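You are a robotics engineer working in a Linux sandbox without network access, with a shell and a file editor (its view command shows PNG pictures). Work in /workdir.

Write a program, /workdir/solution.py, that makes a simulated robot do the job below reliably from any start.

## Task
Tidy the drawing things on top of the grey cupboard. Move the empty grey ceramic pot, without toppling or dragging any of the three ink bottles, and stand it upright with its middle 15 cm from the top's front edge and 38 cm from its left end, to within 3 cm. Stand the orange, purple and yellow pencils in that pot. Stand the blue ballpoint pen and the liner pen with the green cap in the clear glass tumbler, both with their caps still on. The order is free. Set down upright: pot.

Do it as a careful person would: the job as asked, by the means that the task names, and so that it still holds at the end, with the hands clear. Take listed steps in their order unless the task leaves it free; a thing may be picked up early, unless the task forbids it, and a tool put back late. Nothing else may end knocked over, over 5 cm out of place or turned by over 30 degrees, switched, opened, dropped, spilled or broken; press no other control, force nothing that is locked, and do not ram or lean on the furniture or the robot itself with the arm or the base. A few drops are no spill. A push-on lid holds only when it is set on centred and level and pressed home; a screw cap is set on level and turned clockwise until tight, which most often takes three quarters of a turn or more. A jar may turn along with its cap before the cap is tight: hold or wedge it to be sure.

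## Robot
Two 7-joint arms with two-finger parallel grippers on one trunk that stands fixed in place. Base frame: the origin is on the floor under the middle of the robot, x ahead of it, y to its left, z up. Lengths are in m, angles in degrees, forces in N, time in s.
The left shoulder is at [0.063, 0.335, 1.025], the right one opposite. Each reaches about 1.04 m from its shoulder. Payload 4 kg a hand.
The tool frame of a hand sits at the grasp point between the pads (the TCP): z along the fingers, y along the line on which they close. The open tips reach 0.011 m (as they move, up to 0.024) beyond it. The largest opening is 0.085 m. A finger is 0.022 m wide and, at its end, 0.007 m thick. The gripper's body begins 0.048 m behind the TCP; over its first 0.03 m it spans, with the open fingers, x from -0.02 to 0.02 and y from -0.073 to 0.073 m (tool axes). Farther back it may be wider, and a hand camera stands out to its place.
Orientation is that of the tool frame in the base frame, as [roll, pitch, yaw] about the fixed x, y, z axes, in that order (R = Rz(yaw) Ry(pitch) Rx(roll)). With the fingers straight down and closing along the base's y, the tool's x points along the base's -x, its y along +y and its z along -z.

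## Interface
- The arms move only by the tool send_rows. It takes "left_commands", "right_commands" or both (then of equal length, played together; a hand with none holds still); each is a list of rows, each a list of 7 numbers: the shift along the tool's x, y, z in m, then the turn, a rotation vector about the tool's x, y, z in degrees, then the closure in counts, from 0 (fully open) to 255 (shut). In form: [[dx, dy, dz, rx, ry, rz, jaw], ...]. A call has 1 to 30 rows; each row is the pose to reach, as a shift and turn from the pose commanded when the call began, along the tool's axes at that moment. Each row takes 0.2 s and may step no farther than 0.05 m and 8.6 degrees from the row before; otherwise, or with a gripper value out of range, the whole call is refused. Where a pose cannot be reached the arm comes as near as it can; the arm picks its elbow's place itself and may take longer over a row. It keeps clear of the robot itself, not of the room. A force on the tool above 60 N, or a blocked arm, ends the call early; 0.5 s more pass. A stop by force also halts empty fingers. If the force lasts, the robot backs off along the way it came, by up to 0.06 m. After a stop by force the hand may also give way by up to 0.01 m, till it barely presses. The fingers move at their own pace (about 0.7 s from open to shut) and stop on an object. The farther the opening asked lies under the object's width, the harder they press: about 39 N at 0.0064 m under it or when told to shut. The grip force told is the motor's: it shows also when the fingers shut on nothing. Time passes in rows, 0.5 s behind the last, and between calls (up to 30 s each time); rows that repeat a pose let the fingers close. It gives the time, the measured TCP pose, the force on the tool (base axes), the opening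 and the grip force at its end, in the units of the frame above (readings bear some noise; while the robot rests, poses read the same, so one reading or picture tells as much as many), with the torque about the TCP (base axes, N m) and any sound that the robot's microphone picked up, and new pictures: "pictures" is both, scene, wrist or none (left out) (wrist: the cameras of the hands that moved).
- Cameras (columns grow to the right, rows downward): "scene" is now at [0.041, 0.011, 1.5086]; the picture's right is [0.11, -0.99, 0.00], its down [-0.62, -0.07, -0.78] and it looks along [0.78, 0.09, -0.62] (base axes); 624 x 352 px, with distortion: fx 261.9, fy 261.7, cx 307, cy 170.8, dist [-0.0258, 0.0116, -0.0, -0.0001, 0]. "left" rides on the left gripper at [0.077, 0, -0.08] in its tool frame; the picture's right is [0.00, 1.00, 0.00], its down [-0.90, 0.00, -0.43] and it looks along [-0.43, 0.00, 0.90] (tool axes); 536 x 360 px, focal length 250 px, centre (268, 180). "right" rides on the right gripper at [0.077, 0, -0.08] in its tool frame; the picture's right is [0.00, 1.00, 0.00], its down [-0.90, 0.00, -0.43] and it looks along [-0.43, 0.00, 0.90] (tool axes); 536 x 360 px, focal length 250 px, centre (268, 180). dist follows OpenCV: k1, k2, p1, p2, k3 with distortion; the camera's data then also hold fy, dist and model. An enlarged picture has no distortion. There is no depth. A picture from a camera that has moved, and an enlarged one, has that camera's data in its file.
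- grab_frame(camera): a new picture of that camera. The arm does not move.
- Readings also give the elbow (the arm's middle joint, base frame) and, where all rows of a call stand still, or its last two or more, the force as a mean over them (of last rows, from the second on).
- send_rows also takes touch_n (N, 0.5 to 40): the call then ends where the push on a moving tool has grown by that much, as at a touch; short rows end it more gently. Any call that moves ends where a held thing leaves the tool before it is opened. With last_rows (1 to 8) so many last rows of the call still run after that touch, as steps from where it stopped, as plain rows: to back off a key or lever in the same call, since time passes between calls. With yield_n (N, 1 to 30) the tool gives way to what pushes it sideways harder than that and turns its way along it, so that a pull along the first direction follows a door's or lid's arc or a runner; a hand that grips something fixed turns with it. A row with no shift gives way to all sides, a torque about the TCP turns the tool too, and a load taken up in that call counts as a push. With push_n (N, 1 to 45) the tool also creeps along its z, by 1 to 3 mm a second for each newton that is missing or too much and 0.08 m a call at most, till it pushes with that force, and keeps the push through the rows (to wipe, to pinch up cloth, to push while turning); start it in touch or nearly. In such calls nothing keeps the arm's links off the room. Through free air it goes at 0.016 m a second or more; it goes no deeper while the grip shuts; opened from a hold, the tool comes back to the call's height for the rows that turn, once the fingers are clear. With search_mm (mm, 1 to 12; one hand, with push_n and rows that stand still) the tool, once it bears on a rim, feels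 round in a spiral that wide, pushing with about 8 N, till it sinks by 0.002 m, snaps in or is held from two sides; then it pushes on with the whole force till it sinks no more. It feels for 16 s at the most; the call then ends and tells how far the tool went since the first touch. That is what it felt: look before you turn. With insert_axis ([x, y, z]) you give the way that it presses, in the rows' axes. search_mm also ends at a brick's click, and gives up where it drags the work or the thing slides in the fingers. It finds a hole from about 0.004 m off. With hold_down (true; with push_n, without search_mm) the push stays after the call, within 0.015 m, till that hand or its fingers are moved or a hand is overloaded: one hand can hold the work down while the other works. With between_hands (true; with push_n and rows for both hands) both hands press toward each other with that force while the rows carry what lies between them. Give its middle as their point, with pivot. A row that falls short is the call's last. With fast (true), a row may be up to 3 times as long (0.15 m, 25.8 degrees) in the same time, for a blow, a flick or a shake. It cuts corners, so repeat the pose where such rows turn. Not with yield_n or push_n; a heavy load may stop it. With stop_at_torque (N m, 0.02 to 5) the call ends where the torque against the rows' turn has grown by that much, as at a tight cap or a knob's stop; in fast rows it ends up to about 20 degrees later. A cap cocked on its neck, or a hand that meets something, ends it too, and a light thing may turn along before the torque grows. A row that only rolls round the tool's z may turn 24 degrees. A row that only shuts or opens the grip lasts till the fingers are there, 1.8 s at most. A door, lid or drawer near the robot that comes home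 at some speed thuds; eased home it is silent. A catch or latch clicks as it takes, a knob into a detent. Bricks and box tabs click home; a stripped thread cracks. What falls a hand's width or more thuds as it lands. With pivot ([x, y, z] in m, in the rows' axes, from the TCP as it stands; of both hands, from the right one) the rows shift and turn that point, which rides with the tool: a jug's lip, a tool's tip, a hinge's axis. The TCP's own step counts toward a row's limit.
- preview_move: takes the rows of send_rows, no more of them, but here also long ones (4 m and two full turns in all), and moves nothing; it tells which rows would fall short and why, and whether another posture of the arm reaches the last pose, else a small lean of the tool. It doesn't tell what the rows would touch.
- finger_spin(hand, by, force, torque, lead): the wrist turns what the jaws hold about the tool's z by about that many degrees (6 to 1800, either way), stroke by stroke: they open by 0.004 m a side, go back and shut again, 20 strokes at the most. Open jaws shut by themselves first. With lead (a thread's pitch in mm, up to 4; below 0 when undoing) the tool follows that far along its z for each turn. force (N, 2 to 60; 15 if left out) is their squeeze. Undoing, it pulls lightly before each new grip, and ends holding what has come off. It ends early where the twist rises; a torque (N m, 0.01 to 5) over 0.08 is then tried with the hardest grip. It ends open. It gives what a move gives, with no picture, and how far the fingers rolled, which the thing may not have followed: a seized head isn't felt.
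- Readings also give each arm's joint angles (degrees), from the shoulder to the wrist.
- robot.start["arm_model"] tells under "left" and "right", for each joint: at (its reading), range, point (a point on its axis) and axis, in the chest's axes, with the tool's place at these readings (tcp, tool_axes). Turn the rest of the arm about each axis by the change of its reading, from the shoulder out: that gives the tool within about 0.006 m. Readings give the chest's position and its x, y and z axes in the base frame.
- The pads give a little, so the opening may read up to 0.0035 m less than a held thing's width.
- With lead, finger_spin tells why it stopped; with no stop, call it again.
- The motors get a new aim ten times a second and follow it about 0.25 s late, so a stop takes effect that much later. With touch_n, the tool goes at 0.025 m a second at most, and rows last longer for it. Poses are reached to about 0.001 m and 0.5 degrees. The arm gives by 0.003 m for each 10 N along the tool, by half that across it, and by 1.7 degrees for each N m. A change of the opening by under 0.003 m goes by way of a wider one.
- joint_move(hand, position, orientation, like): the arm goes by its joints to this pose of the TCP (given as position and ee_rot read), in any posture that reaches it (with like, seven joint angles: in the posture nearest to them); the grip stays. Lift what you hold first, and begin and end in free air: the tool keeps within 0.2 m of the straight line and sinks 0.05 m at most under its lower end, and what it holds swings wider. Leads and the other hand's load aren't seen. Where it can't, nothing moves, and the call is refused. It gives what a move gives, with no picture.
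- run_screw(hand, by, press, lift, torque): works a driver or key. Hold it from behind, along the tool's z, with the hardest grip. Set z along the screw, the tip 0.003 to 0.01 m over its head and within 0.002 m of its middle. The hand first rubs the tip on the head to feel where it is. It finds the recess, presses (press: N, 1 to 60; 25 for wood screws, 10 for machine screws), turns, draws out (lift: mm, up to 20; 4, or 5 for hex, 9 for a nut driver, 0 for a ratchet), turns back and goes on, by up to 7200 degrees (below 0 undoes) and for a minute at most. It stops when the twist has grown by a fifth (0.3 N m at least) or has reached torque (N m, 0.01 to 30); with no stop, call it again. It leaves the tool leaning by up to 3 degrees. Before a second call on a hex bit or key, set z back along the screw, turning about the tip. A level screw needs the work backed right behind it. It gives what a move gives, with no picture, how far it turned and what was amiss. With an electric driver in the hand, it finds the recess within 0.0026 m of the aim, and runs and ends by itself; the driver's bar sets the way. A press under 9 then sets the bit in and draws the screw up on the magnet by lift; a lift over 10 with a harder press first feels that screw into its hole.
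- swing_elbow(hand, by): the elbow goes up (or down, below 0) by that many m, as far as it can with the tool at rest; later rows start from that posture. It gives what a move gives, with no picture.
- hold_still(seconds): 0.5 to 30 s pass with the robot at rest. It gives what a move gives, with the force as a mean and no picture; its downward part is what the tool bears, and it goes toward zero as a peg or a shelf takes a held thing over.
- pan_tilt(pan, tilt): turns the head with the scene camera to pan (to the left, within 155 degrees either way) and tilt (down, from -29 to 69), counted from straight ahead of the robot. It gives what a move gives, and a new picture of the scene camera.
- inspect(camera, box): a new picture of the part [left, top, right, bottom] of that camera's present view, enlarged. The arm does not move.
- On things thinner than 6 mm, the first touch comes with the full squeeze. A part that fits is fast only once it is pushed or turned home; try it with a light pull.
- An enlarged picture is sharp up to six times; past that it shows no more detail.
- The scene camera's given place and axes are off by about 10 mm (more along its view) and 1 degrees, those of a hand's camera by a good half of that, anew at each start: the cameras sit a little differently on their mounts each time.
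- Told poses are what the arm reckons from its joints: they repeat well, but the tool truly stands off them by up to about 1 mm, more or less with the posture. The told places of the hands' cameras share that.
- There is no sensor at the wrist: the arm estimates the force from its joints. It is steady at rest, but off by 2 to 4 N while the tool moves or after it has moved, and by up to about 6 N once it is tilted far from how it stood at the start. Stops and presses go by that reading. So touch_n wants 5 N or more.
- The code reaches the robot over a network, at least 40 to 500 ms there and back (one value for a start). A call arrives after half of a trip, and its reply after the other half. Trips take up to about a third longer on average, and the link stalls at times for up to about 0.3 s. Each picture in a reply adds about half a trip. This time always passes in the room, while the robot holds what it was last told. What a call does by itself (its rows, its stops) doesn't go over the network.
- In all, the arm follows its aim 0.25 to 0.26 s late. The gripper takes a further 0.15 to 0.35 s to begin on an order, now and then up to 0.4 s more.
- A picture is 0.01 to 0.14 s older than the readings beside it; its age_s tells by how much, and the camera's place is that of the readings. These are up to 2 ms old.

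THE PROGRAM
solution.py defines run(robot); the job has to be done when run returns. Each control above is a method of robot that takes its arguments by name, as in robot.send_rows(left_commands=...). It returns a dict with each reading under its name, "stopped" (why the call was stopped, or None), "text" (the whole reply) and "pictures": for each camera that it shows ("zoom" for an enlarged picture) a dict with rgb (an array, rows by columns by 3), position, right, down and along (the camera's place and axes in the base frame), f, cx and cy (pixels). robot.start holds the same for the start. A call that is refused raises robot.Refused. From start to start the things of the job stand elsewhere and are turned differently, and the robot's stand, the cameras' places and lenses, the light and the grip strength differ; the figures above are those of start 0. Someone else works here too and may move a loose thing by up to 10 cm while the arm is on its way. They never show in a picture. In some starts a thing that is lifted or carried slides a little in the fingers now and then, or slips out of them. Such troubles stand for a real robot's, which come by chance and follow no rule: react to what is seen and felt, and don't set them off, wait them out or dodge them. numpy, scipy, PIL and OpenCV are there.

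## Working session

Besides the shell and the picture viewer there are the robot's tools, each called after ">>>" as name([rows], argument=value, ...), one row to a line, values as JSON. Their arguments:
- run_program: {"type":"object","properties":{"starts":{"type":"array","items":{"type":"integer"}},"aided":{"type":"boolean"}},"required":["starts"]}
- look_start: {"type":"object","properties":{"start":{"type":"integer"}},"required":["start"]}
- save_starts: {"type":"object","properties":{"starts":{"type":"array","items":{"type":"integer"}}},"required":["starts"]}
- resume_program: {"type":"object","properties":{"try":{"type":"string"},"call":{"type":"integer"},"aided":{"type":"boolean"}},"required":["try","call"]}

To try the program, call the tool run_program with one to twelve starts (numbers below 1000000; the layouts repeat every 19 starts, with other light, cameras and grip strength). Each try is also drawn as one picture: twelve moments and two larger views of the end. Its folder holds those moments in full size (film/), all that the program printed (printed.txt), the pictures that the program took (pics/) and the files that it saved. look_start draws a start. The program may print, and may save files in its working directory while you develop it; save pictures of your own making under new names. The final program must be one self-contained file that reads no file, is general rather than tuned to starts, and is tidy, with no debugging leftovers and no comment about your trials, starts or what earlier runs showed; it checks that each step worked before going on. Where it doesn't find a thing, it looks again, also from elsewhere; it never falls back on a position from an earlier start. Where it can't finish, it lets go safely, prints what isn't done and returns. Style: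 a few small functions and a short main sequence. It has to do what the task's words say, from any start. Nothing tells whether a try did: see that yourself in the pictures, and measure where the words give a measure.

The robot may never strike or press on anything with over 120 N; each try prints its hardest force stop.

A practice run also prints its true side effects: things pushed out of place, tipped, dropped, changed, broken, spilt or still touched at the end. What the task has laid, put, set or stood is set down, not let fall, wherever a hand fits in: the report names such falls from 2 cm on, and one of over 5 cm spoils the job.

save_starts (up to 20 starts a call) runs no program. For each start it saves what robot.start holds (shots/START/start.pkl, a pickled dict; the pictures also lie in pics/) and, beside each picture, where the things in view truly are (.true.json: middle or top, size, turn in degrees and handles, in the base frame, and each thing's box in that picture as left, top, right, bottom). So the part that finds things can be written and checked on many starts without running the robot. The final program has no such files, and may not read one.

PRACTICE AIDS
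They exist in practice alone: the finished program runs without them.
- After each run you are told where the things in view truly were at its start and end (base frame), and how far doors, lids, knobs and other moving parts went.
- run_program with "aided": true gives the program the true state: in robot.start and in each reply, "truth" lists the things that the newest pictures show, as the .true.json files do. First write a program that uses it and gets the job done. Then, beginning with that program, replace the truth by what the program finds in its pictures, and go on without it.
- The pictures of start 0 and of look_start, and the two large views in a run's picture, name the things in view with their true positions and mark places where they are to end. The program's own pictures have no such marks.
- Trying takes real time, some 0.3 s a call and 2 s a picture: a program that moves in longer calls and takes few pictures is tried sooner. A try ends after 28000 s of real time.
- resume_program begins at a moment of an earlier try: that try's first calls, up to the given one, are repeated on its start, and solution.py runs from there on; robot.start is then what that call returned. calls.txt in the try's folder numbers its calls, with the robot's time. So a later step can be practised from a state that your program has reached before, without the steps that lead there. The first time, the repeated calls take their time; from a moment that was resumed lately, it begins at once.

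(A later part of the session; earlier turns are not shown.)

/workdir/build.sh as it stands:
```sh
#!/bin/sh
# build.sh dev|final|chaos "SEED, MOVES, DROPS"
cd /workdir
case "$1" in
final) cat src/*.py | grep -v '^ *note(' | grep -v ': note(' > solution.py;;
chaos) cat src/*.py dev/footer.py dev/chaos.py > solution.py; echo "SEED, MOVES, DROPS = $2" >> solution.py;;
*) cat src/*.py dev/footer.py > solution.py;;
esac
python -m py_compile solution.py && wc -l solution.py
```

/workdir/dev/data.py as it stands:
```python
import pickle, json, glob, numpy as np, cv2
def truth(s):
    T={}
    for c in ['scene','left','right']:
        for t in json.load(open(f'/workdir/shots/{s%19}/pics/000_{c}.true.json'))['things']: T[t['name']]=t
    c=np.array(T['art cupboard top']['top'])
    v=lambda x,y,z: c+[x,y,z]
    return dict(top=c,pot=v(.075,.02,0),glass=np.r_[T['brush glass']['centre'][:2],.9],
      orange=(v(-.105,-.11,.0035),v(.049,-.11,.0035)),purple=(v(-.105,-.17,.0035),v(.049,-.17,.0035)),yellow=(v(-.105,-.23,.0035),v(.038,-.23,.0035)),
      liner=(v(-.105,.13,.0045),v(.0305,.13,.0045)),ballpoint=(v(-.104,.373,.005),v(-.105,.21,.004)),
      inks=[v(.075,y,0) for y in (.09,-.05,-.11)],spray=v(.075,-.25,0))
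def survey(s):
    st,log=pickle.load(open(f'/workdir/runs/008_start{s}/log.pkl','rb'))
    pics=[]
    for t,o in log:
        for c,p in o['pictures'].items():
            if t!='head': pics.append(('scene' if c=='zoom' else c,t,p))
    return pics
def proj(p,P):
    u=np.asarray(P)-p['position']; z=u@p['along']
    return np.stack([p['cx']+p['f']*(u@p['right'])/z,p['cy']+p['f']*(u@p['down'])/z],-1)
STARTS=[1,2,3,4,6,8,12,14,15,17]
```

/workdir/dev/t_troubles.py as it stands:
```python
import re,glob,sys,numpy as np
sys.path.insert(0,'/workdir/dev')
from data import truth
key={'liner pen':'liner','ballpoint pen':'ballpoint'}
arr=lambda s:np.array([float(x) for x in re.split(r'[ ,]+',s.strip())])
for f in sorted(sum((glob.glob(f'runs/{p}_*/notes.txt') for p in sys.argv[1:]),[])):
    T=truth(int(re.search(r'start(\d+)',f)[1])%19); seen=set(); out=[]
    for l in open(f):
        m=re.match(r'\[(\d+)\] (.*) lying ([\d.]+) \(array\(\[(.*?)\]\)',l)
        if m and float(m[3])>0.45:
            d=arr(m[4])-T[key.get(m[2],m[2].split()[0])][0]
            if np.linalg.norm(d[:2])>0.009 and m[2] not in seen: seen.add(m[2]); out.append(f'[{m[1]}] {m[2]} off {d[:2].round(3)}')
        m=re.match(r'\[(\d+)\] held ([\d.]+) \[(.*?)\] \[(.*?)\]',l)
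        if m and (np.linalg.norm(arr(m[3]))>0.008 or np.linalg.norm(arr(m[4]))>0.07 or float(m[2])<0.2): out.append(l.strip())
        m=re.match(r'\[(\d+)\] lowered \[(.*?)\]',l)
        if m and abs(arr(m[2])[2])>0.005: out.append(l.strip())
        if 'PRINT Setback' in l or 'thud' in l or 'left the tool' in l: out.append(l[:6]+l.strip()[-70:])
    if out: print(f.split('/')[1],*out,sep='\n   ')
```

>>> run_program(starts=[44,45,46,47,48,49,50,51,52,53])

```text
start 44: the program ran to its end; ended at 365 s after 206 calls; force stops 0; side effects: none; picture: runs/021_start44/film.png
truly, at the start (base frame, m): pen pot middle [0.83, -0.03, 0.945], turned -180.0 degrees; art cupboard top top [0.755, -0.05, 0.9], turned -90.0 degrees; coloured pencil middle [0.727, -0.16, 0.903], turned -90.0 degrees; coloured pencil middle [0.727, -0.22, 0.903], turned -90.0 degrees; coloured pencil middle [0.722, -0.28, 0.903], turned -90.0 degrees; liner pen middle [0.714, 0.08, 0.904], turned -90.0 degrees; brush glass middle [0.926, 0.23, 0.946], turned -120.0 degrees; ballpoint pen middle [0.65, 0.233, 0.904], turned -90.0 degrees; red ink bottle middle [0.83, 0.04, 0.93], turned 180.0 degrees; blue ink bottle middle [0.83, -0.1, 0.93], turned 180.0 degrees; brown ink bottle middle [0.83, -0.16, 0.93], turned 180.0 degrees; pen cap middle [0.651, 0.305, 0.905], turned -90.0 degrees
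truly, at the end (base frame, m): pen pot middle [0.678, -0.053, 0.945], turned 179.0 degrees; art cupboard top top [0.755, -0.05, 0.9], turned -90.0 degrees; coloured pencil middle [0.693, -0.034, 0.979], turned 140.0 degrees; coloured pencil middle [0.655, -0.06, 0.98], turned 126.0 degrees; coloured pencil middle [0.688, -0.072, 0.974], turned 153.0 degrees; liner pen middle [0.953, 0.242, 0.982], turned 52.0 degrees; brush glass middle [0.926, 0.23, 0.946], turned -120.0 degrees; ballpoint pen middle [0.93, 0.217, 0.969], turned 154.0 degrees; red ink bottle middle [0.83, 0.04, 0.93], turned 180.0 degrees; blue ink bottle middle [0.83, -0.1, 0.93], turned 180.0 degrees; brown ink bottle middle [0.83, -0.16, 0.93], turned 180.0 degrees; spray bottle trigger middle [0.83, -0.263, 1.125], turned to -0.0 degrees (shut 0.0, open 20.0); ink bottle cap middle [0.65, -0.65, 0.937], turned -90.0 degrees; black ink bottle middle [0.65, -0.65, 0.91], turned -90.0 degrees; spray bottle middle [0.83, -0.3, 1.035], turned -90.0 degrees
truly, parts that move: spray bottle trigger turns from 0 (shut) to 20 (open) degrees: -0 at the start, -0 to -0 on the way, -0 at the end
All done.

start 45: the program ran to its end; ended at 415 s after 206 calls; force stops 0; side effects: none; picture: runs/021_start45/film.png
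truly, at the start (base frame, m): pen pot middle [0.78, 0.02, 0.945], turned 180.0 degrees; art cupboard top top [0.705, 0.0, 0.9], turned -90.0 degrees; coloured pencil middle [0.677, -0.11, 0.903], turned -90.0 degrees; coloured pencil middle [0.677, -0.17, 0.903], turned -90.0 degrees; coloured pencil middle [0.671, -0.23, 0.903], turned -90.0 degrees; liner pen middle [0.664, 0.13, 0.904], turned -90.0 degrees; brush glass middle [0.89, 0.297, 0.946], turned 85.0 degrees; ballpoint pen middle [0.6, 0.283, 0.904], turned -90.0 degrees; red ink bottle middle [0.78, 0.09, 0.93], turned 180.0 degrees; blue ink bottle middle [0.78, -0.05, 0.93], turned 180.0 degrees; brown ink bottle middle [0.78, -0.11, 0.93], turned 180.0 degrees
truly, at the end (base frame, m): pen pot middle [0.624, -0.001, 0.945], turned 180.0 degrees; art cupboard top top [0.705, 0.0, 0.9], turned -90.0 degrees; coloured pencil middle [0.638, 0.018, 0.979], turned 143.0 degrees; coloured pencil middle [0.6, 0.002, 0.98], turned 141.0 degrees; coloured pencil middle [0.629, -0.022, 0.974], turned 136.0 degrees; liner pen middle [0.864, 0.286, 0.982], turned 89.0 degrees; brush glass middle [0.89, 0.297, 0.946], turned 85.0 degrees; ballpoint pen middle [0.894, 0.284, 0.969], turned -168.0 degrees; red ink bottle middle [0.78, 0.09, 0.93], turned 180.0 degrees; blue ink bottle middle [0.78, -0.05, 0.93], turned 180.0 degrees; brown ink bottle middle [0.78, -0.11, 0.93], turned 180.0 degrees; ink bottle cap middle [0.6, -0.6, 0.937], turned -90.0 degrees; spray bottle trigger middle [0.78, -0.214, 1.125], turned to -0.0 degrees (shut 0.0, open 20.0); black ink bottle middle [0.6, -0.6, 0.91], turned -90.0 degrees; spray bottle middle [0.78, -0.25, 1.035], turned -90.0 degrees
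truly, parts that move: spray bottle trigger turns from 0 (shut) to 20 (open) degrees: -0 at the start, -0 to -0 on the way, -0 at the end
All done.

start 46: the program ran to its end; ended at 410 s after 204 calls; force stops 0; side effects: none; picture: runs/021_start46/film.png
truly, at the start (base frame, m): pen pot middle [0.78, 0.07, 0.945], turned 180.0 degrees; art cupboard top top [0.705, 0.05, 0.9], turned -90.0 degrees; coloured pencil middle [0.677, -0.06, 0.903], turned -90.0 degrees; coloured pencil middle [0.677, -0.12, 0.903], turned -90.0 degrees; coloured pencil middle [0.671, -0.18, 0.903], turned -90.0 degrees; liner pen middle [0.664, 0.18, 0.904], turned -90.0 degrees; brush glass middle [0.898, 0.27, 0.946], turned -84.0 degrees; ballpoint pen middle [0.6, 0.333, 0.904], turned -90.0 degrees; red ink bottle middle [0.78, 0.14, 0.93], turned 180.0 degrees; blue ink bottle middle [0.78, 0.0, 0.93], turned 180.0 degrees; brown ink bottle middle [0.78, -0.06, 0.93], turned 180.0 degrees; pen cap middle [0.601, 0.404, 0.905], turned -90.0 degrees; pen cap middle [0.717, 0.18, 0.904], turned -90.0 degrees; spray bottle trigger middle [0.78, -0.164, 1.125], turned to -0.0 degrees (shut 0.0, open 20.0)
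truly, at the end (base frame, m): pen pot middle [0.625, 0.046, 0.945], turned 179.0 degrees; art cupboard top top [0.705, 0.05, 0.9], turned -90.0 degrees; coloured pencil middle [0.64, 0.065, 0.979], turned 149.0 degrees; coloured pencil middle [0.601, 0.047, 0.98], turned 145.0 degrees; coloured pencil middle [0.633, 0.025, 0.974], turned 148.0 degrees; liner pen middle [0.899, 0.298, 0.981], turned 52.0 degrees; brush glass middle [0.898, 0.27, 0.946], turned -84.0 degrees; ballpoint pen middle [0.899, 0.256, 0.969], turned 162.0 degrees; red ink bottle middle [0.78, 0.14, 0.93], turned 180.0 degrees; blue ink bottle middle [0.78, 0.0, 0.93], turned 180.0 degrees; brown ink bottle middle [0.78, -0.06, 0.93], turned 180.0 degrees; ink bottle cap middle [0.6, -0.55, 0.937], turned -90.0 degrees; black ink bottle middle [0.6, -0.55, 0.91], turned -90.0 degrees; spray bottle trigger middle [0.78, -0.164, 1.125], turned to -0.0 degrees (shut 0.0, open 20.0); spray bottle middle [0.78, -0.2, 1.035], turned -90.0 degrees; mount board middle [0.56, -0.73, 0.881], turned -88.0 degrees
truly, parts that move: spray bottle trigger turns from 0 (shut) to 20 (open) degrees: -0 at the start, -0 to -0 on the way, -0 at the end
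All done.

start 47: the program ran to its end; ended at 349 s after 204 calls; force stops 0; side effects: none; picture: runs/021_start47/film.png
truly, at the start (base frame, m): pen pot middle [0.78, 0.07, 0.945], turned 180.0 degrees; art cupboard top top [0.705, 0.05, 0.9], turned -90.0 degrees; coloured pencil middle [0.677, -0.06, 0.903], turned -90.0 degrees; coloured pencil middle [0.677, -0.12, 0.903], turned -90.0 degrees; coloured pencil middle [0.671, -0.18, 0.903], turned -90.0 degrees; liner pen middle [0.664, 0.18, 0.904], turned -90.0 degrees; brush glass middle [0.786, 0.258, 0.946], turned -22.0 degrees; ballpoint pen middle [0.6, 0.333, 0.904], turned -90.0 degrees; red ink bottle middle [0.78, 0.14, 0.93], turned 180.0 degrees; blue ink bottle middle [0.78, 0.0, 0.93], turned 180.0 degrees; brown ink bottle middle [0.78, -0.06, 0.93], turned 180.0 degrees; spray bottle trigger middle [0.78, -0.164, 1.125], turned to -0.0 degrees (shut 0.0, open 20.0)
truly, at the end (base frame, m): pen pot middle [0.623, 0.048, 0.945], turned 180.0 degrees; art cupboard top top [0.705, 0.05, 0.9], turned -90.0 degrees; coloured pencil middle [0.638, 0.067, 0.979], turned 150.0 degrees; coloured pencil middle [0.632, 0.026, 0.98], turned 141.0 degrees; coloured pencil middle [0.611, 0.067, 0.974], turned 146.0 degrees; liner pen middle [0.814, 0.256, 0.982], turned 56.0 degrees; brush glass middle [0.786, 0.258, 0.946], turned -22.0 degrees; ballpoint pen middle [0.789, 0.244, 0.969], turned 176.0 degrees; red ink bottle middle [0.78, 0.14, 0.93], turned 180.0 degrees; blue ink bottle middle [0.78, 0.0, 0.93], turned 180.0 degrees; brown ink bottle middle [0.78, -0.06, 0.93], turned 180.0 degrees; ink bottle cap middle [0.6, -0.55, 0.937], turned -90.0 degrees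; black ink bottle middle [0.6, -0.55, 0.91], turned -90.0 degrees; spray bottle trigger middle [0.78, -0.164, 1.125], turned to -0.0 degrees (shut 0.0, open 20.0); spray bottle middle [0.78, -0.2, 1.035], turned -90.0 degrees; pen cap middle [0.805, 0.202, 1.025], turned 176.0 degrees
truly, parts that move: spray bottle trigger turns from 0 (shut) to 20 (open) degrees: -0 at the start, -0 to -0 on the way, -0 at the end
All done.

start 48: the program ran to its end; ended at 366 s after 205 calls; force stops 0; side effects: none; picture: runs/021_start48/film.png
truly, at the start (base frame, m): pen pot middle [0.83, 0.02, 0.945], turned 180.0 degrees; art cupboard top top [0.755, 0.0, 0.9], turned -90.0 degrees; coloured pencil middle [0.727, -0.11, 0.903], turned -90.0 degrees; coloured pencil middle [0.727, -0.17, 0.903], turned -90.0 degrees; coloured pencil middle [0.721, -0.23, 0.903], turned -90.0 degrees; liner pen middle [0.714, 0.13, 0.904], turned -90.0 degrees; brush glass middle [0.811, 0.213, 0.946], turned 34.0 degrees; ballpoint pen middle [0.65, 0.283, 0.904], turned -90.0 degrees; red ink bottle middle [0.83, 0.09, 0.93], turned 180.0 degrees; blue ink bottle middle [0.83, -0.05, 0.93], turned 180.0 degrees; brown ink bottle middle [0.83, -0.11, 0.93], turned 180.0 degrees
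truly, at the end (base frame, m): pen pot middle [0.673, -0.002, 0.945], turned 179.0 degrees; art cupboard top top [0.755, 0.0, 0.9], turned -90.0 degrees; coloured pencil middle [0.688, 0.017, 0.979], turned 167.0 degrees; coloured pencil middle [0.649, 0.0, 0.98], turned 143.0 degrees; coloured pencil middle [0.68, -0.023, 0.974], turned 156.0 degrees; liner pen middle [0.838, 0.206, 0.982], turned 54.0 degrees; brush glass middle [0.811, 0.213, 0.946], turned 34.0 degrees; ballpoint pen middle [0.814, 0.199, 0.969], turned 153.0 degrees; red ink bottle middle [0.83, 0.09, 0.93], turned 180.0 degrees; blue ink bottle middle [0.83, -0.05, 0.93], turned 180.0 degrees; brown ink bottle middle [0.83, -0.11, 0.93], turned 180.0 degrees; ink bottle cap middle [0.65, -0.6, 0.937], turned -90.0 degrees; black ink bottle middle [0.65, -0.6, 0.91], turned -90.0 degrees; spray bottle trigger middle [0.83, -0.214, 1.125], turned to -0.0 degrees (shut 0.0, open 20.0); spray bottle middle [0.83, -0.25, 1.035], turned -90.0 degrees
truly, parts that move: spray bottle trigger turns from 0 (shut) to 20 (open) degrees: -0 at the start, -0 to -0 on the way, -0 at the end
All done.

start 49: the program ran to its end; ended at 404 s after 210 calls; force stops 0; side effects: none; picture: runs/021_start49/film.png
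truly, at the start (base frame, m): pen pot middle [0.83, 0.07, 0.945], turned 180.0 degrees; art cupboard top top [0.755, 0.05, 0.9], turned -90.0 degrees; coloured pencil middle [0.727, -0.06, 0.903], turned -90.0 degrees; coloured pencil middle [0.727, -0.12, 0.903], turned -90.0 degrees; coloured pencil middle [0.721, -0.18, 0.903], turned -90.0 degrees; liner pen middle [0.714, 0.18, 0.904], turned -90.0 degrees; brush glass middle [0.875, 0.308, 0.946], turned 58.0 degrees; ballpoint pen middle [0.65, 0.333, 0.904], turned -90.0 degrees; red ink bottle middle [0.83, 0.14, 0.93], turned 180.0 degrees; blue ink bottle middle [0.83, 0.0, 0.93], turned 180.0 degrees; brown ink bottle middle [0.83, -0.06, 0.93], turned 180.0 degrees
truly, at the end (base frame, m): pen pot middle [0.675, 0.046, 0.945], turned 179.0 degrees; art cupboard top top [0.755, 0.05, 0.9], turned -90.0 degrees; coloured pencil middle [0.689, 0.065, 0.979], turned 152.0 degrees; coloured pencil middle [0.652, 0.057, 0.98], turned 145.0 degrees; coloured pencil middle [0.682, 0.025, 0.974], turned 152.0 degrees; liner pen middle [0.903, 0.306, 0.982], turned 58.0 degrees; brush glass middle [0.875, 0.308, 0.946], turned 58.0 degrees; ballpoint pen middle [0.878, 0.294, 0.969], turned -168.0 degrees; red ink bottle middle [0.83, 0.14, 0.93], turned 180.0 degrees; blue ink bottle middle [0.83, 0.0, 0.93], turned 180.0 degrees; brown ink bottle middle [0.83, -0.06, 0.93], turned 180.0 degrees; ink bottle cap middle [0.65, -0.55, 0.937], turned -90.0 degrees; black ink bottle middle [0.65, -0.55, 0.91], turned -90.0 degrees; spray bottle trigger middle [0.83, -0.164, 1.125], turned to -0.0 degrees (shut 0.0, open 20.0); spray bottle middle [0.83, -0.2, 1.035], turned -90.0 degrees
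truly, parts that move: spray bottle trigger turns from 0 (shut) to 20 (open) degrees: -0 at the start, -0 to -0 on the way, -0 at the end
All done.

start 50: the program ran to its end; ended at 360 s after 205 calls; force stops 0; side effects: none; picture: runs/021_start50/film.png
truly, at the start (base frame, m): pen pot middle [0.78, 0.02, 0.945], turned 180.0 degrees; art cupboard top top [0.705, 0.0, 0.9], turned -90.0 degrees; coloured pencil middle [0.677, -0.11, 0.903], turned -90.0 degrees; coloured pencil middle [0.677, -0.17, 0.903], turned -90.0 degrees; coloured pencil middle [0.671, -0.23, 0.903], turned -90.0 degrees; liner pen middle [0.664, 0.13, 0.904], turned -90.0 degrees; brush glass middle [0.878, 0.108, 0.946], turned -97.0 degrees; ballpoint pen middle [0.6, 0.283, 0.904], turned -90.0 degrees; red ink bottle middle [0.78, 0.09, 0.93], turned 180.0 degrees; blue ink bottle middle [0.78, -0.05, 0.93], turned 180.0 degrees; brown ink bottle middle [0.78, -0.11, 0.93], turned 180.0 degrees; pen cap middle [0.601, 0.354, 0.905], turned -90.0 degrees
truly, at the end (base frame, m): pen pot middle [0.624, -0.003, 0.945], turned 179.0 degrees; art cupboard top top [0.705, 0.0, 0.9], turned -90.0 degrees; coloured pencil middle [0.638, 0.016, 0.979], turned 142.0 degrees; coloured pencil middle [0.599, 0.0, 0.98], turned 142.0 degrees; coloured pencil middle [0.619, -0.025, 0.974], turned 113.0 degrees; liner pen middle [0.906, 0.114, 0.982], turned 47.0 degrees; brush glass middle [0.878, 0.108, 0.946], turned -97.0 degrees; ballpoint pen middle [0.883, 0.095, 0.969], turned 155.0 degrees; red ink bottle middle [0.78, 0.09, 0.93], turned 180.0 degrees; blue ink bottle middle [0.78, -0.05, 0.93], turned 180.0 degrees; brown ink bottle middle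 [0.78, -0.11, 0.93], turned 180.0 degrees; ink bottle cap middle [0.6, -0.6, 0.937], turned -90.0 degrees; spray bottle trigger middle [0.78, -0.214, 1.125], turned to -0.0 degrees (shut 0.0, open 20.0); black ink bottle middle [0.6, -0.6, 0.91], turned -90.0 degrees; spray bottle middle [0.78, -0.25, 1.035], turned -90.0 degrees
truly, parts that move: spray bottle trigger turns from 0 (shut) to 20 (open) degrees: -0 at the start, -0 to -0 on the way, -0 at the end
All done.

start 51: the program ran to its end; ended at 435 s after 209 calls; force stops 0; side effects: none; picture: runs/021_start51/film.png
truly, at the start (base frame, m): pen pot middle [0.78, 0.02, 0.945], turned 180.0 degrees; art cupboard top top [0.705, 0.0, 0.9], turned -90.0 degrees; coloured pencil middle [0.677, -0.11, 0.903], turned -90.0 degrees; coloured pencil middle [0.677, -0.17, 0.903], turned -90.0 degrees; coloured pencil middle [0.671, -0.23, 0.903], turned -90.0 degrees; liner pen middle [0.664, 0.13, 0.904], turned -90.0 degrees; brush glass middle [0.887, 0.248, 0.946], turned -76.0 degrees; ballpoint pen middle [0.6, 0.283, 0.904], turned -90.0 degrees; red ink bottle middle [0.78, 0.09, 0.93], turned 180.0 degrees; blue ink bottle middle [0.78, -0.05, 0.93], turned 180.0 degrees; brown ink bottle middle [0.78, -0.11, 0.93], turned 180.0 degrees; spray bottle trigger middle [0.78, -0.214, 1.125], turned to -0.0 degrees (shut 0.0, open 20.0)
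truly, at the end (base frame, m): pen pot middle [0.624, -0.002, 0.945], turned 179.0 degrees; art cupboard top top [0.705, 0.0, 0.9], turned -90.0 degrees; coloured pencil middle [0.639, 0.016, 0.979], turned 141.0 degrees; coloured pencil middle [0.601, -0.012, 0.98], turned 138.0 degrees; coloured pencil middle [0.632, -0.024, 0.974], turned 145.0 degrees; liner pen middle [0.86, 0.236, 0.982], turned 54.0 degrees; brush glass middle [0.887, 0.248, 0.946], turned -76.0 degrees; ballpoint pen middle [0.89, 0.234, 0.969], turned 167.0 degrees; red ink bottle middle [0.78, 0.09, 0.93], turned 180.0 degrees; blue ink bottle middle [0.78, -0.05, 0.93], turned 180.0 degrees; brown ink bottle middle [0.78, -0.11, 0.93], turned 180.0 degrees; ink bottle cap middle [0.6, -0.6, 0.937], turned -90.0 degrees; spray bottle trigger middle [0.78, -0.214, 1.125], turned to -0.0 degrees (shut 0.0, open 20.0); black ink bottle middle [0.6, -0.6, 0.91], turned -90.0 degrees; spray bottle middle [0.78, -0.25, 1.035], turned -90.0 degrees
truly, parts that move: spray bottle trigger turns from 0 (shut) to 20 (open) degrees: -0 at the start, -0 to -0 on the way, -0 at the end
All done.

start 52: the program ran to its end; ended at 424 s after 216 calls; force stops 0; side effects: none; picture: runs/021_start52/film.png
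truly, at the start (base frame, m): pen pot middle [0.83, 0.02, 0.945], turned 180.0 degrees; art cupboard top top [0.755, 0.0, 0.9], turned -90.0 degrees; coloured pencil middle [0.727, -0.11, 0.903], turned -90.0 degrees; coloured pencil middle [0.727, -0.17, 0.903], turned -90.0 degrees; coloured pencil middle [0.721, -0.23, 0.903], turned -90.0 degrees; liner pen middle [0.714, 0.13, 0.904], turned -90.0 degrees; brush glass middle [0.762, 0.244, 0.946], turned 140.0 degrees; ballpoint pen middle [0.65, 0.283, 0.904], turned -90.0 degrees; red ink bottle middle [0.83, 0.09, 0.93], turned 180.0 degrees; blue ink bottle middle [0.83, -0.05, 0.93], turned 180.0 degrees; brown ink bottle middle [0.83, -0.11, 0.93], turned 180.0 degrees
truly, at the end (base frame, m): pen pot middle [0.674, 0.002, 0.945], turned -179.0 degrees; art cupboard top top [0.755, 0.0, 0.9], turned -90.0 degrees; coloured pencil middle [0.688, 0.021, 0.979], turned 135.0 degrees; coloured pencil middle [0.652, -0.009, 0.98], turned 131.0 degrees; coloured pencil middle [0.688, -0.015, 0.974], turned 162.0 degrees; liner pen middle [0.786, 0.26, 0.982], turned 58.0 degrees; brush glass middle [0.762, 0.244, 0.946], turned 140.0 degrees; ballpoint pen middle [0.767, 0.231, 0.969], turned 156.0 degrees; red ink bottle middle [0.83, 0.09, 0.93], turned 180.0 degrees; blue ink bottle middle [0.83, -0.05, 0.93], turned 180.0 degrees; brown ink bottle middle [0.83, -0.11, 0.93], turned 180.0 degrees; ink bottle cap middle [0.65, -0.6, 0.937], turned -90.0 degrees; black ink bottle middle [0.65, -0.6, 0.91], turned -90.0 degrees; spray bottle trigger middle [0.83, -0.214, 1.125], turned to -0.0 degrees (shut 0.0, open 20.0); pen cap middle [0.785, 0.19, 1.025], turned 156.0 degrees; spray bottle middle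 [0.83, -0.25, 1.035], turned -90.0 degrees
truly, parts that move: spray bottle trigger turns from 0 (shut) to 20 (open) degrees: -0 at the start, -0 to -0 on the way, -0 at the end
Setback: the pot has been moved
All done.

start 53: the program ran to its end; ended at 357 s after 205 calls; force stops 0; side effects: none; picture: runs/021_start53/film.png
truly, at the start (base frame, m): pen pot middle [0.78, -0.03, 0.945], turned -180.0 degrees; art cupboard top top [0.705, -0.05, 0.9], turned -90.0 degrees; coloured pencil middle [0.677, -0.16, 0.903], turned -90.0 degrees; coloured pencil middle [0.677, -0.22, 0.903], turned -90.0 degrees; coloured pencil middle [0.672, -0.28, 0.903], turned -90.0 degrees; liner pen middle [0.664, 0.08, 0.904], turned -90.0 degrees; brush glass middle [0.838, 0.148, 0.946], turned 92.0 degrees; ballpoint pen middle [0.6, 0.233, 0.904], turned -90.0 degrees; red ink bottle middle [0.78, 0.04, 0.93], turned 180.0 degrees; blue ink bottle middle [0.78, -0.1, 0.93], turned 180.0 degrees; brown ink bottle middle [0.78, -0.16, 0.93], turned 180.0 degrees; spray bottle trigger middle [0.78, -0.263, 1.125], turned to -0.0 degrees (shut 0.0, open 20.0); pen cap middle [0.601, 0.305, 0.905], turned -90.0 degrees; spray bottle middle [0.78, -0.3, 1.035], turned -90.0 degrees
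truly, at the end (base frame, m): pen pot middle [0.624, -0.055, 0.945], turned 179.0 degrees; art cupboard top top [0.705, -0.05, 0.9], turned -90.0 degrees; coloured pencil middle [0.64, -0.037, 0.979], turned 137.0 degrees; coloured pencil middle [0.602, -0.064, 0.98], turned 135.0 degrees; coloured pencil middle [0.635, -0.075, 0.975], turned 122.0 degrees; liner pen middle [0.81, 0.14, 0.982], turned 49.0 degrees; brush glass middle [0.838, 0.148, 0.946], turned 92.0 degrees; ballpoint pen middle [0.843, 0.135, 0.969], turned 157.0 degrees; red ink bottle middle [0.78, 0.04, 0.93], turned 180.0 degrees; blue ink bottle middle [0.78, -0.1, 0.93], turned 180.0 degrees; brown ink bottle middle [0.78, -0.16, 0.93], turned 180.0 degrees; spray bottle trigger middle [0.78, -0.263, 1.125], turned to -0.0 degrees (shut 0.0, open 20.0); ink bottle cap middle [0.6, -0.65, 0.937], turned -90.0 degrees; spray bottle middle [0.78, -0.3, 1.035], turned -90.0 degrees; black ink bottle middle [0.6, -0.65, 0.91], turned -90.0 degrees
truly, parts that move: spray bottle trigger turns from 0 (shut) to 20 (open) degrees: -0 at the start, -0 to -0 on the way, -0 at the end
Setback: the right hand was stopped on its way
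All done.
```

```bash
cd /workdir && grep -n -B14 -A6 "PRINT Setback" runs/021_start53/notes.txt | cut -c1-330; python dev/t_troubles.py 021 2>&1 | cut -c1-220 | tail -40
```

```text
153-[154]    in_hand/pick_up/set_fingers right 1 t 271.8 [0.6294, -0.2191, 0.9255] [0.4, 2.5, 2.4] 0.008 [11.7, 38.5, 0.3, 73.9, 1.1, 62.5, 167.6] [0.3179, -0.2819, 1.3539] 
154-[155]    __enter__/in_hand/go right 6 t 273.5 [0.6213, -0.2196, 0.9654] [0.1, 1.8, -0.7] 0.008 [11.5, 35.5, -0.2, 71.8, 1.5, 67.6, 167.3] [0.3011, -0.286, 1.367] 
155-[157]    insert/start_best/sweep right 10 t 276.7 [0.6056, -0.1648, 1.0623] [0.2, 1.1, 1.8] 0.008 [0.1, 15.7, -5.9, 98.9, -35.8, 37.2, 146.7] [0.173, -0.3349, 1.43] 
156-[158]    insert/start_best/sweep right 10 t 279.3 [0.5877, -0.1083, 1.1301] [-0.1, 2.0, 1.8] 0.008 [-11.6, 14.6, -15.5, 122.0, -116.6, 44.9, 175.5] [0.161, -0.3569, 1.4319] 
157-[159]    insert/start_best/sweep right 6 t 281.1 [0.5791, -0.0794, 1.1348] [-0.3, 1.9, 1.7] 0.008 [-3.6, 27.2, -11.0, 130.8, -137.6, 74.4, 174.7] [0.2508, -0.348, 1.399] 
158-[161] refind pot [ 0.623 -0.056  0.99 ] 0.369
159-[161] held 0.419 [-0.002 -0.     0.002] [-0.003 -0.    -0.035]
160-[163]    insert/start_best/sweep right 1 t 283.1 [0.5793, -0.0815, 1.1368] [0.9, 2.7, 3.2] 0.008 [-4.2, 29.2, -11.1, 130.8, -137.2, 78.2, 175.9] [0.2638, -0.3502, 1.3929] 
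161-[164]    put_in_place/insert/feel_down right 20 t 287.7 [0.5787, -0.0813, 1.0439] [0.3, 3.5, 2.7] 0.008 [16.0, 45.8, 15.8, 133.2, -139.7, 102.6, 175.5] [0.3528, -0.2519, 1.3169] 
162-[165]    put_in_place/insert/feel_down right 1 t 288.5 [0.5791, -0.0814, 1.0388] [-0.1, 2.5, 2.0] 0.008 [16.7, 46.9, 16.7, 133.1, -140.0, 103.8, 175.4] [0.357, -0.2469, 1.3109] 
163-[166]    put_in_place/insert/feel_down right 19 t 292.0 [0.5793, -0.0813, 1.0227] [1.0, 4.0, 4.7] 0.008 [18.0, 50.3, 18.4, 132.8, -140.8, 107.2, 175.6] [0.371, -0.2349, 1.2921] ["stopped in row 15 (right hand): the force on the tool changed by as much as was asked; the commanded pose now lies on the row's line, as far along 
164-[166] lowered [ 0.     0.    -0.004]
165-[167]    put_in_place/insert/set_fingers right 1 t 293.2 [0.5793, -0.0813, 1.0226] [0.8, 4.5, 2.5] 0.022 [18.0, 50.3, 18.4, 132.8, -140.8, 107.2, 175.6] [0.371, -0.2349, 1.2921] 
166-[168]    put_in_place/insert/go right 6 t 295.0 [0.551, -0.112, 1.018] [1.0, 3.4, 1.8] 0.022 [18.7, 53.3, 27.3, 138.3, -136.1, 117.7, 175.6] [0.383, -0.2269, 1.2741] ['right hand out of reach, approached as far as the arm can: row 6 (row 6: joint 6, 7 at its end (1 is at the shoulder); short by 0.008 m and 0.0 degrees)']
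167:[168] PRINT Setback: the right hand was stopped on its way
168-[170]    travel/start_best/sweep right 10 t 298.6 [0.5166, -0.3264, 1.146] [0.1, 2.8, 1.7] 0.022 [8.8, 10.5, 56.0, 125.9, -87.6, 82.2, 131.5] [0.142, -0.3251, 1.4382] 
169-[171]    travel/start_best/sweep right 5 t 300.2 [0.5, -0.4201, 1.1991] [-1.5, 3.2, 2.9] 0.022 [3.9, 6.0, 60.2, 108.1, -71.1, 83.9, 110.3] [0.1099, -0.3349, 1.4431] 
170-[174] ballpoint pen lying 0.128 (array([ 0.753, -0.107,  0.905]), array([0.423, 0.906, 0.   ]))
171-[174] ballpoint pen standing 0.571 (array([0.86 , 0.083, 1.04 ]), array([-0.19 ,  0.581, -0.791]))
172-[174] liner pen lying 0.137 (array([0.968, 0.168, 0.906]), array([-0.989, -0.149,  0.   ]))
173-[174] liner pen standing 0.433 (array([0.793, 0.135, 1.043]), array([ 0.236,  0.079, -0.969]))
021_start52
   [35] P[35] PRINT Setback: the pot has been moved
021_start53
   [168] [168] PRINT Setback: the right hand was stopped on its way
```

```bash
cd /workdir && cat dev/chaos.py && ./build.sh chaos "7, True, 0"
```

```text
# CHAOS
_rng = None
def _shuffle_stick(scene, stick):
    arm, held = pick_up(scene, stick)
    p0, a0 = arm.position, arm.axes
    arm.go(p0 + 0.03 * UP)
    mid = p0 + a0 @ (held[0] + held[1] * stick.length / 2); opts = []
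    solids = scene.solids(without=("top",))
    for _ in range(300):
        R = turn(UP * _rng.uniform(-0.9, 0.9)); d = heading(_rng.uniform(0, 6.28)) * _rng.uniform(0.05, 0.1)
        p, a = mid + d + R @ (p0 - mid), R @ a0
        load = placed(arm.load, [(p, a)])
        if gaps(placed(arm.spheres(), [(p, a)]), solids).min() > 0.003 and (load[0, :, :3] @ scene.normals.T < scene.distances - 0.015).all():
            opts.append((_rng.random(), (arm, straight([p + 0.03 * UP, p], a, 0.03))))
    scene.start_best(opts, 0, "shuffle")
    arm.feel_down(0.045, step=0.0015); arm.set_fingers(PINCH)
    scene.sticks[stick] = arm.position + arm.axes @ held[0], arm.axes @ held[1]
    note("SHUFFLED", stick.name, scene.sticks[stick]); arm.go(arm.position + 0.05 * UP); scene.park(arm)
def _shuffle_pot(scene):
    for _ in range(300):
        g = at_height(scene.rims[POT], scene.top) + heading(_rng.uniform(0, 6.28)) * _rng.uniform(0.06, 0.1)
        if gaps(np.array([[(*(g + z * UP), 0.035) for z in (0.004, 0.04)]]), scene.solids(without=("top", POT)))[0] > 0.006: break
    scene.pot_goal = lambda: g
    try: move_pot(scene)
    finally: del scene.pot_goal
    note("SHUFFLED pot", g); scene.park(scene.arms[0]); scene.park(scene.arms[1])
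_put, _insert, _follow, _done = put_in_place, insert, Arm.follow, set()
def put_in_place(scene, thing):
    global _rng
    if _rng is None:
        _rng = np.random.default_rng(int(abs(scene.robot.start["left_position"][0]) * 1e6) + SEED)
        if MOVES:
            old = dict(scene.sticks), dict(scene.rims)
            for k in _rng.permutation(5)[:3]: attempt(scene, _shuffle_stick, STICKS[k])
            attempt(scene, _shuffle_pot); scene.rims = old[1]; note("CHAOS READY")
    _put(scene, thing)
def insert(scene, arm, stick, held):
    if MOVES and stick.cup not in _done and _rng.random() < 0.5:
        _done.add(stick.cup); d = heading(_rng.uniform(0, 6.28)) * _rng.uniform(0.04, 0.1); note("STALE", stick.cup.name, d)
        scene.rims[stick.cup] = scene.rims[stick.cup] + d
        for k, (h, a) in scene.sticks.items():
            if k.cup == stick.cup and scene.stands(k): scene.sticks[k] = h + d, a
    if DROPS < 0 and stick not in _done and _rng.random() < 0.5:
        _done.add(stick)
        if _rng.random() < 0.7: scene.start_best(insertions(scene, arm, stick.cup), 0, "x")
        raise Setback("forced")
    if DROPS > 0 and stick not in _done and _rng.random() < 0.5:
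        _done.add(stick); arm.drop_in = int(_rng.integers(1, DROPS))
    _insert(scene, arm, stick, held)
def follow(self, poses, **options):
    n = getattr(self, "drop_in", None)
    if n is not None and self.holds():
        if n < len(poses):
            self.drop_in = None; _follow(self, poses[:n + 1]); note("DROP", self.position, self.axes[:, 0])
            self.opening = 0.02; _follow(self, [(self.position, self.axes)]); self.opening = 0; _follow(self, [(self.position, self.axes)])
            return False
        self.drop_in = n - len(poses)
    return _follow(self, poses, **options)
Arm.follow = follow
1045 solution.py
```

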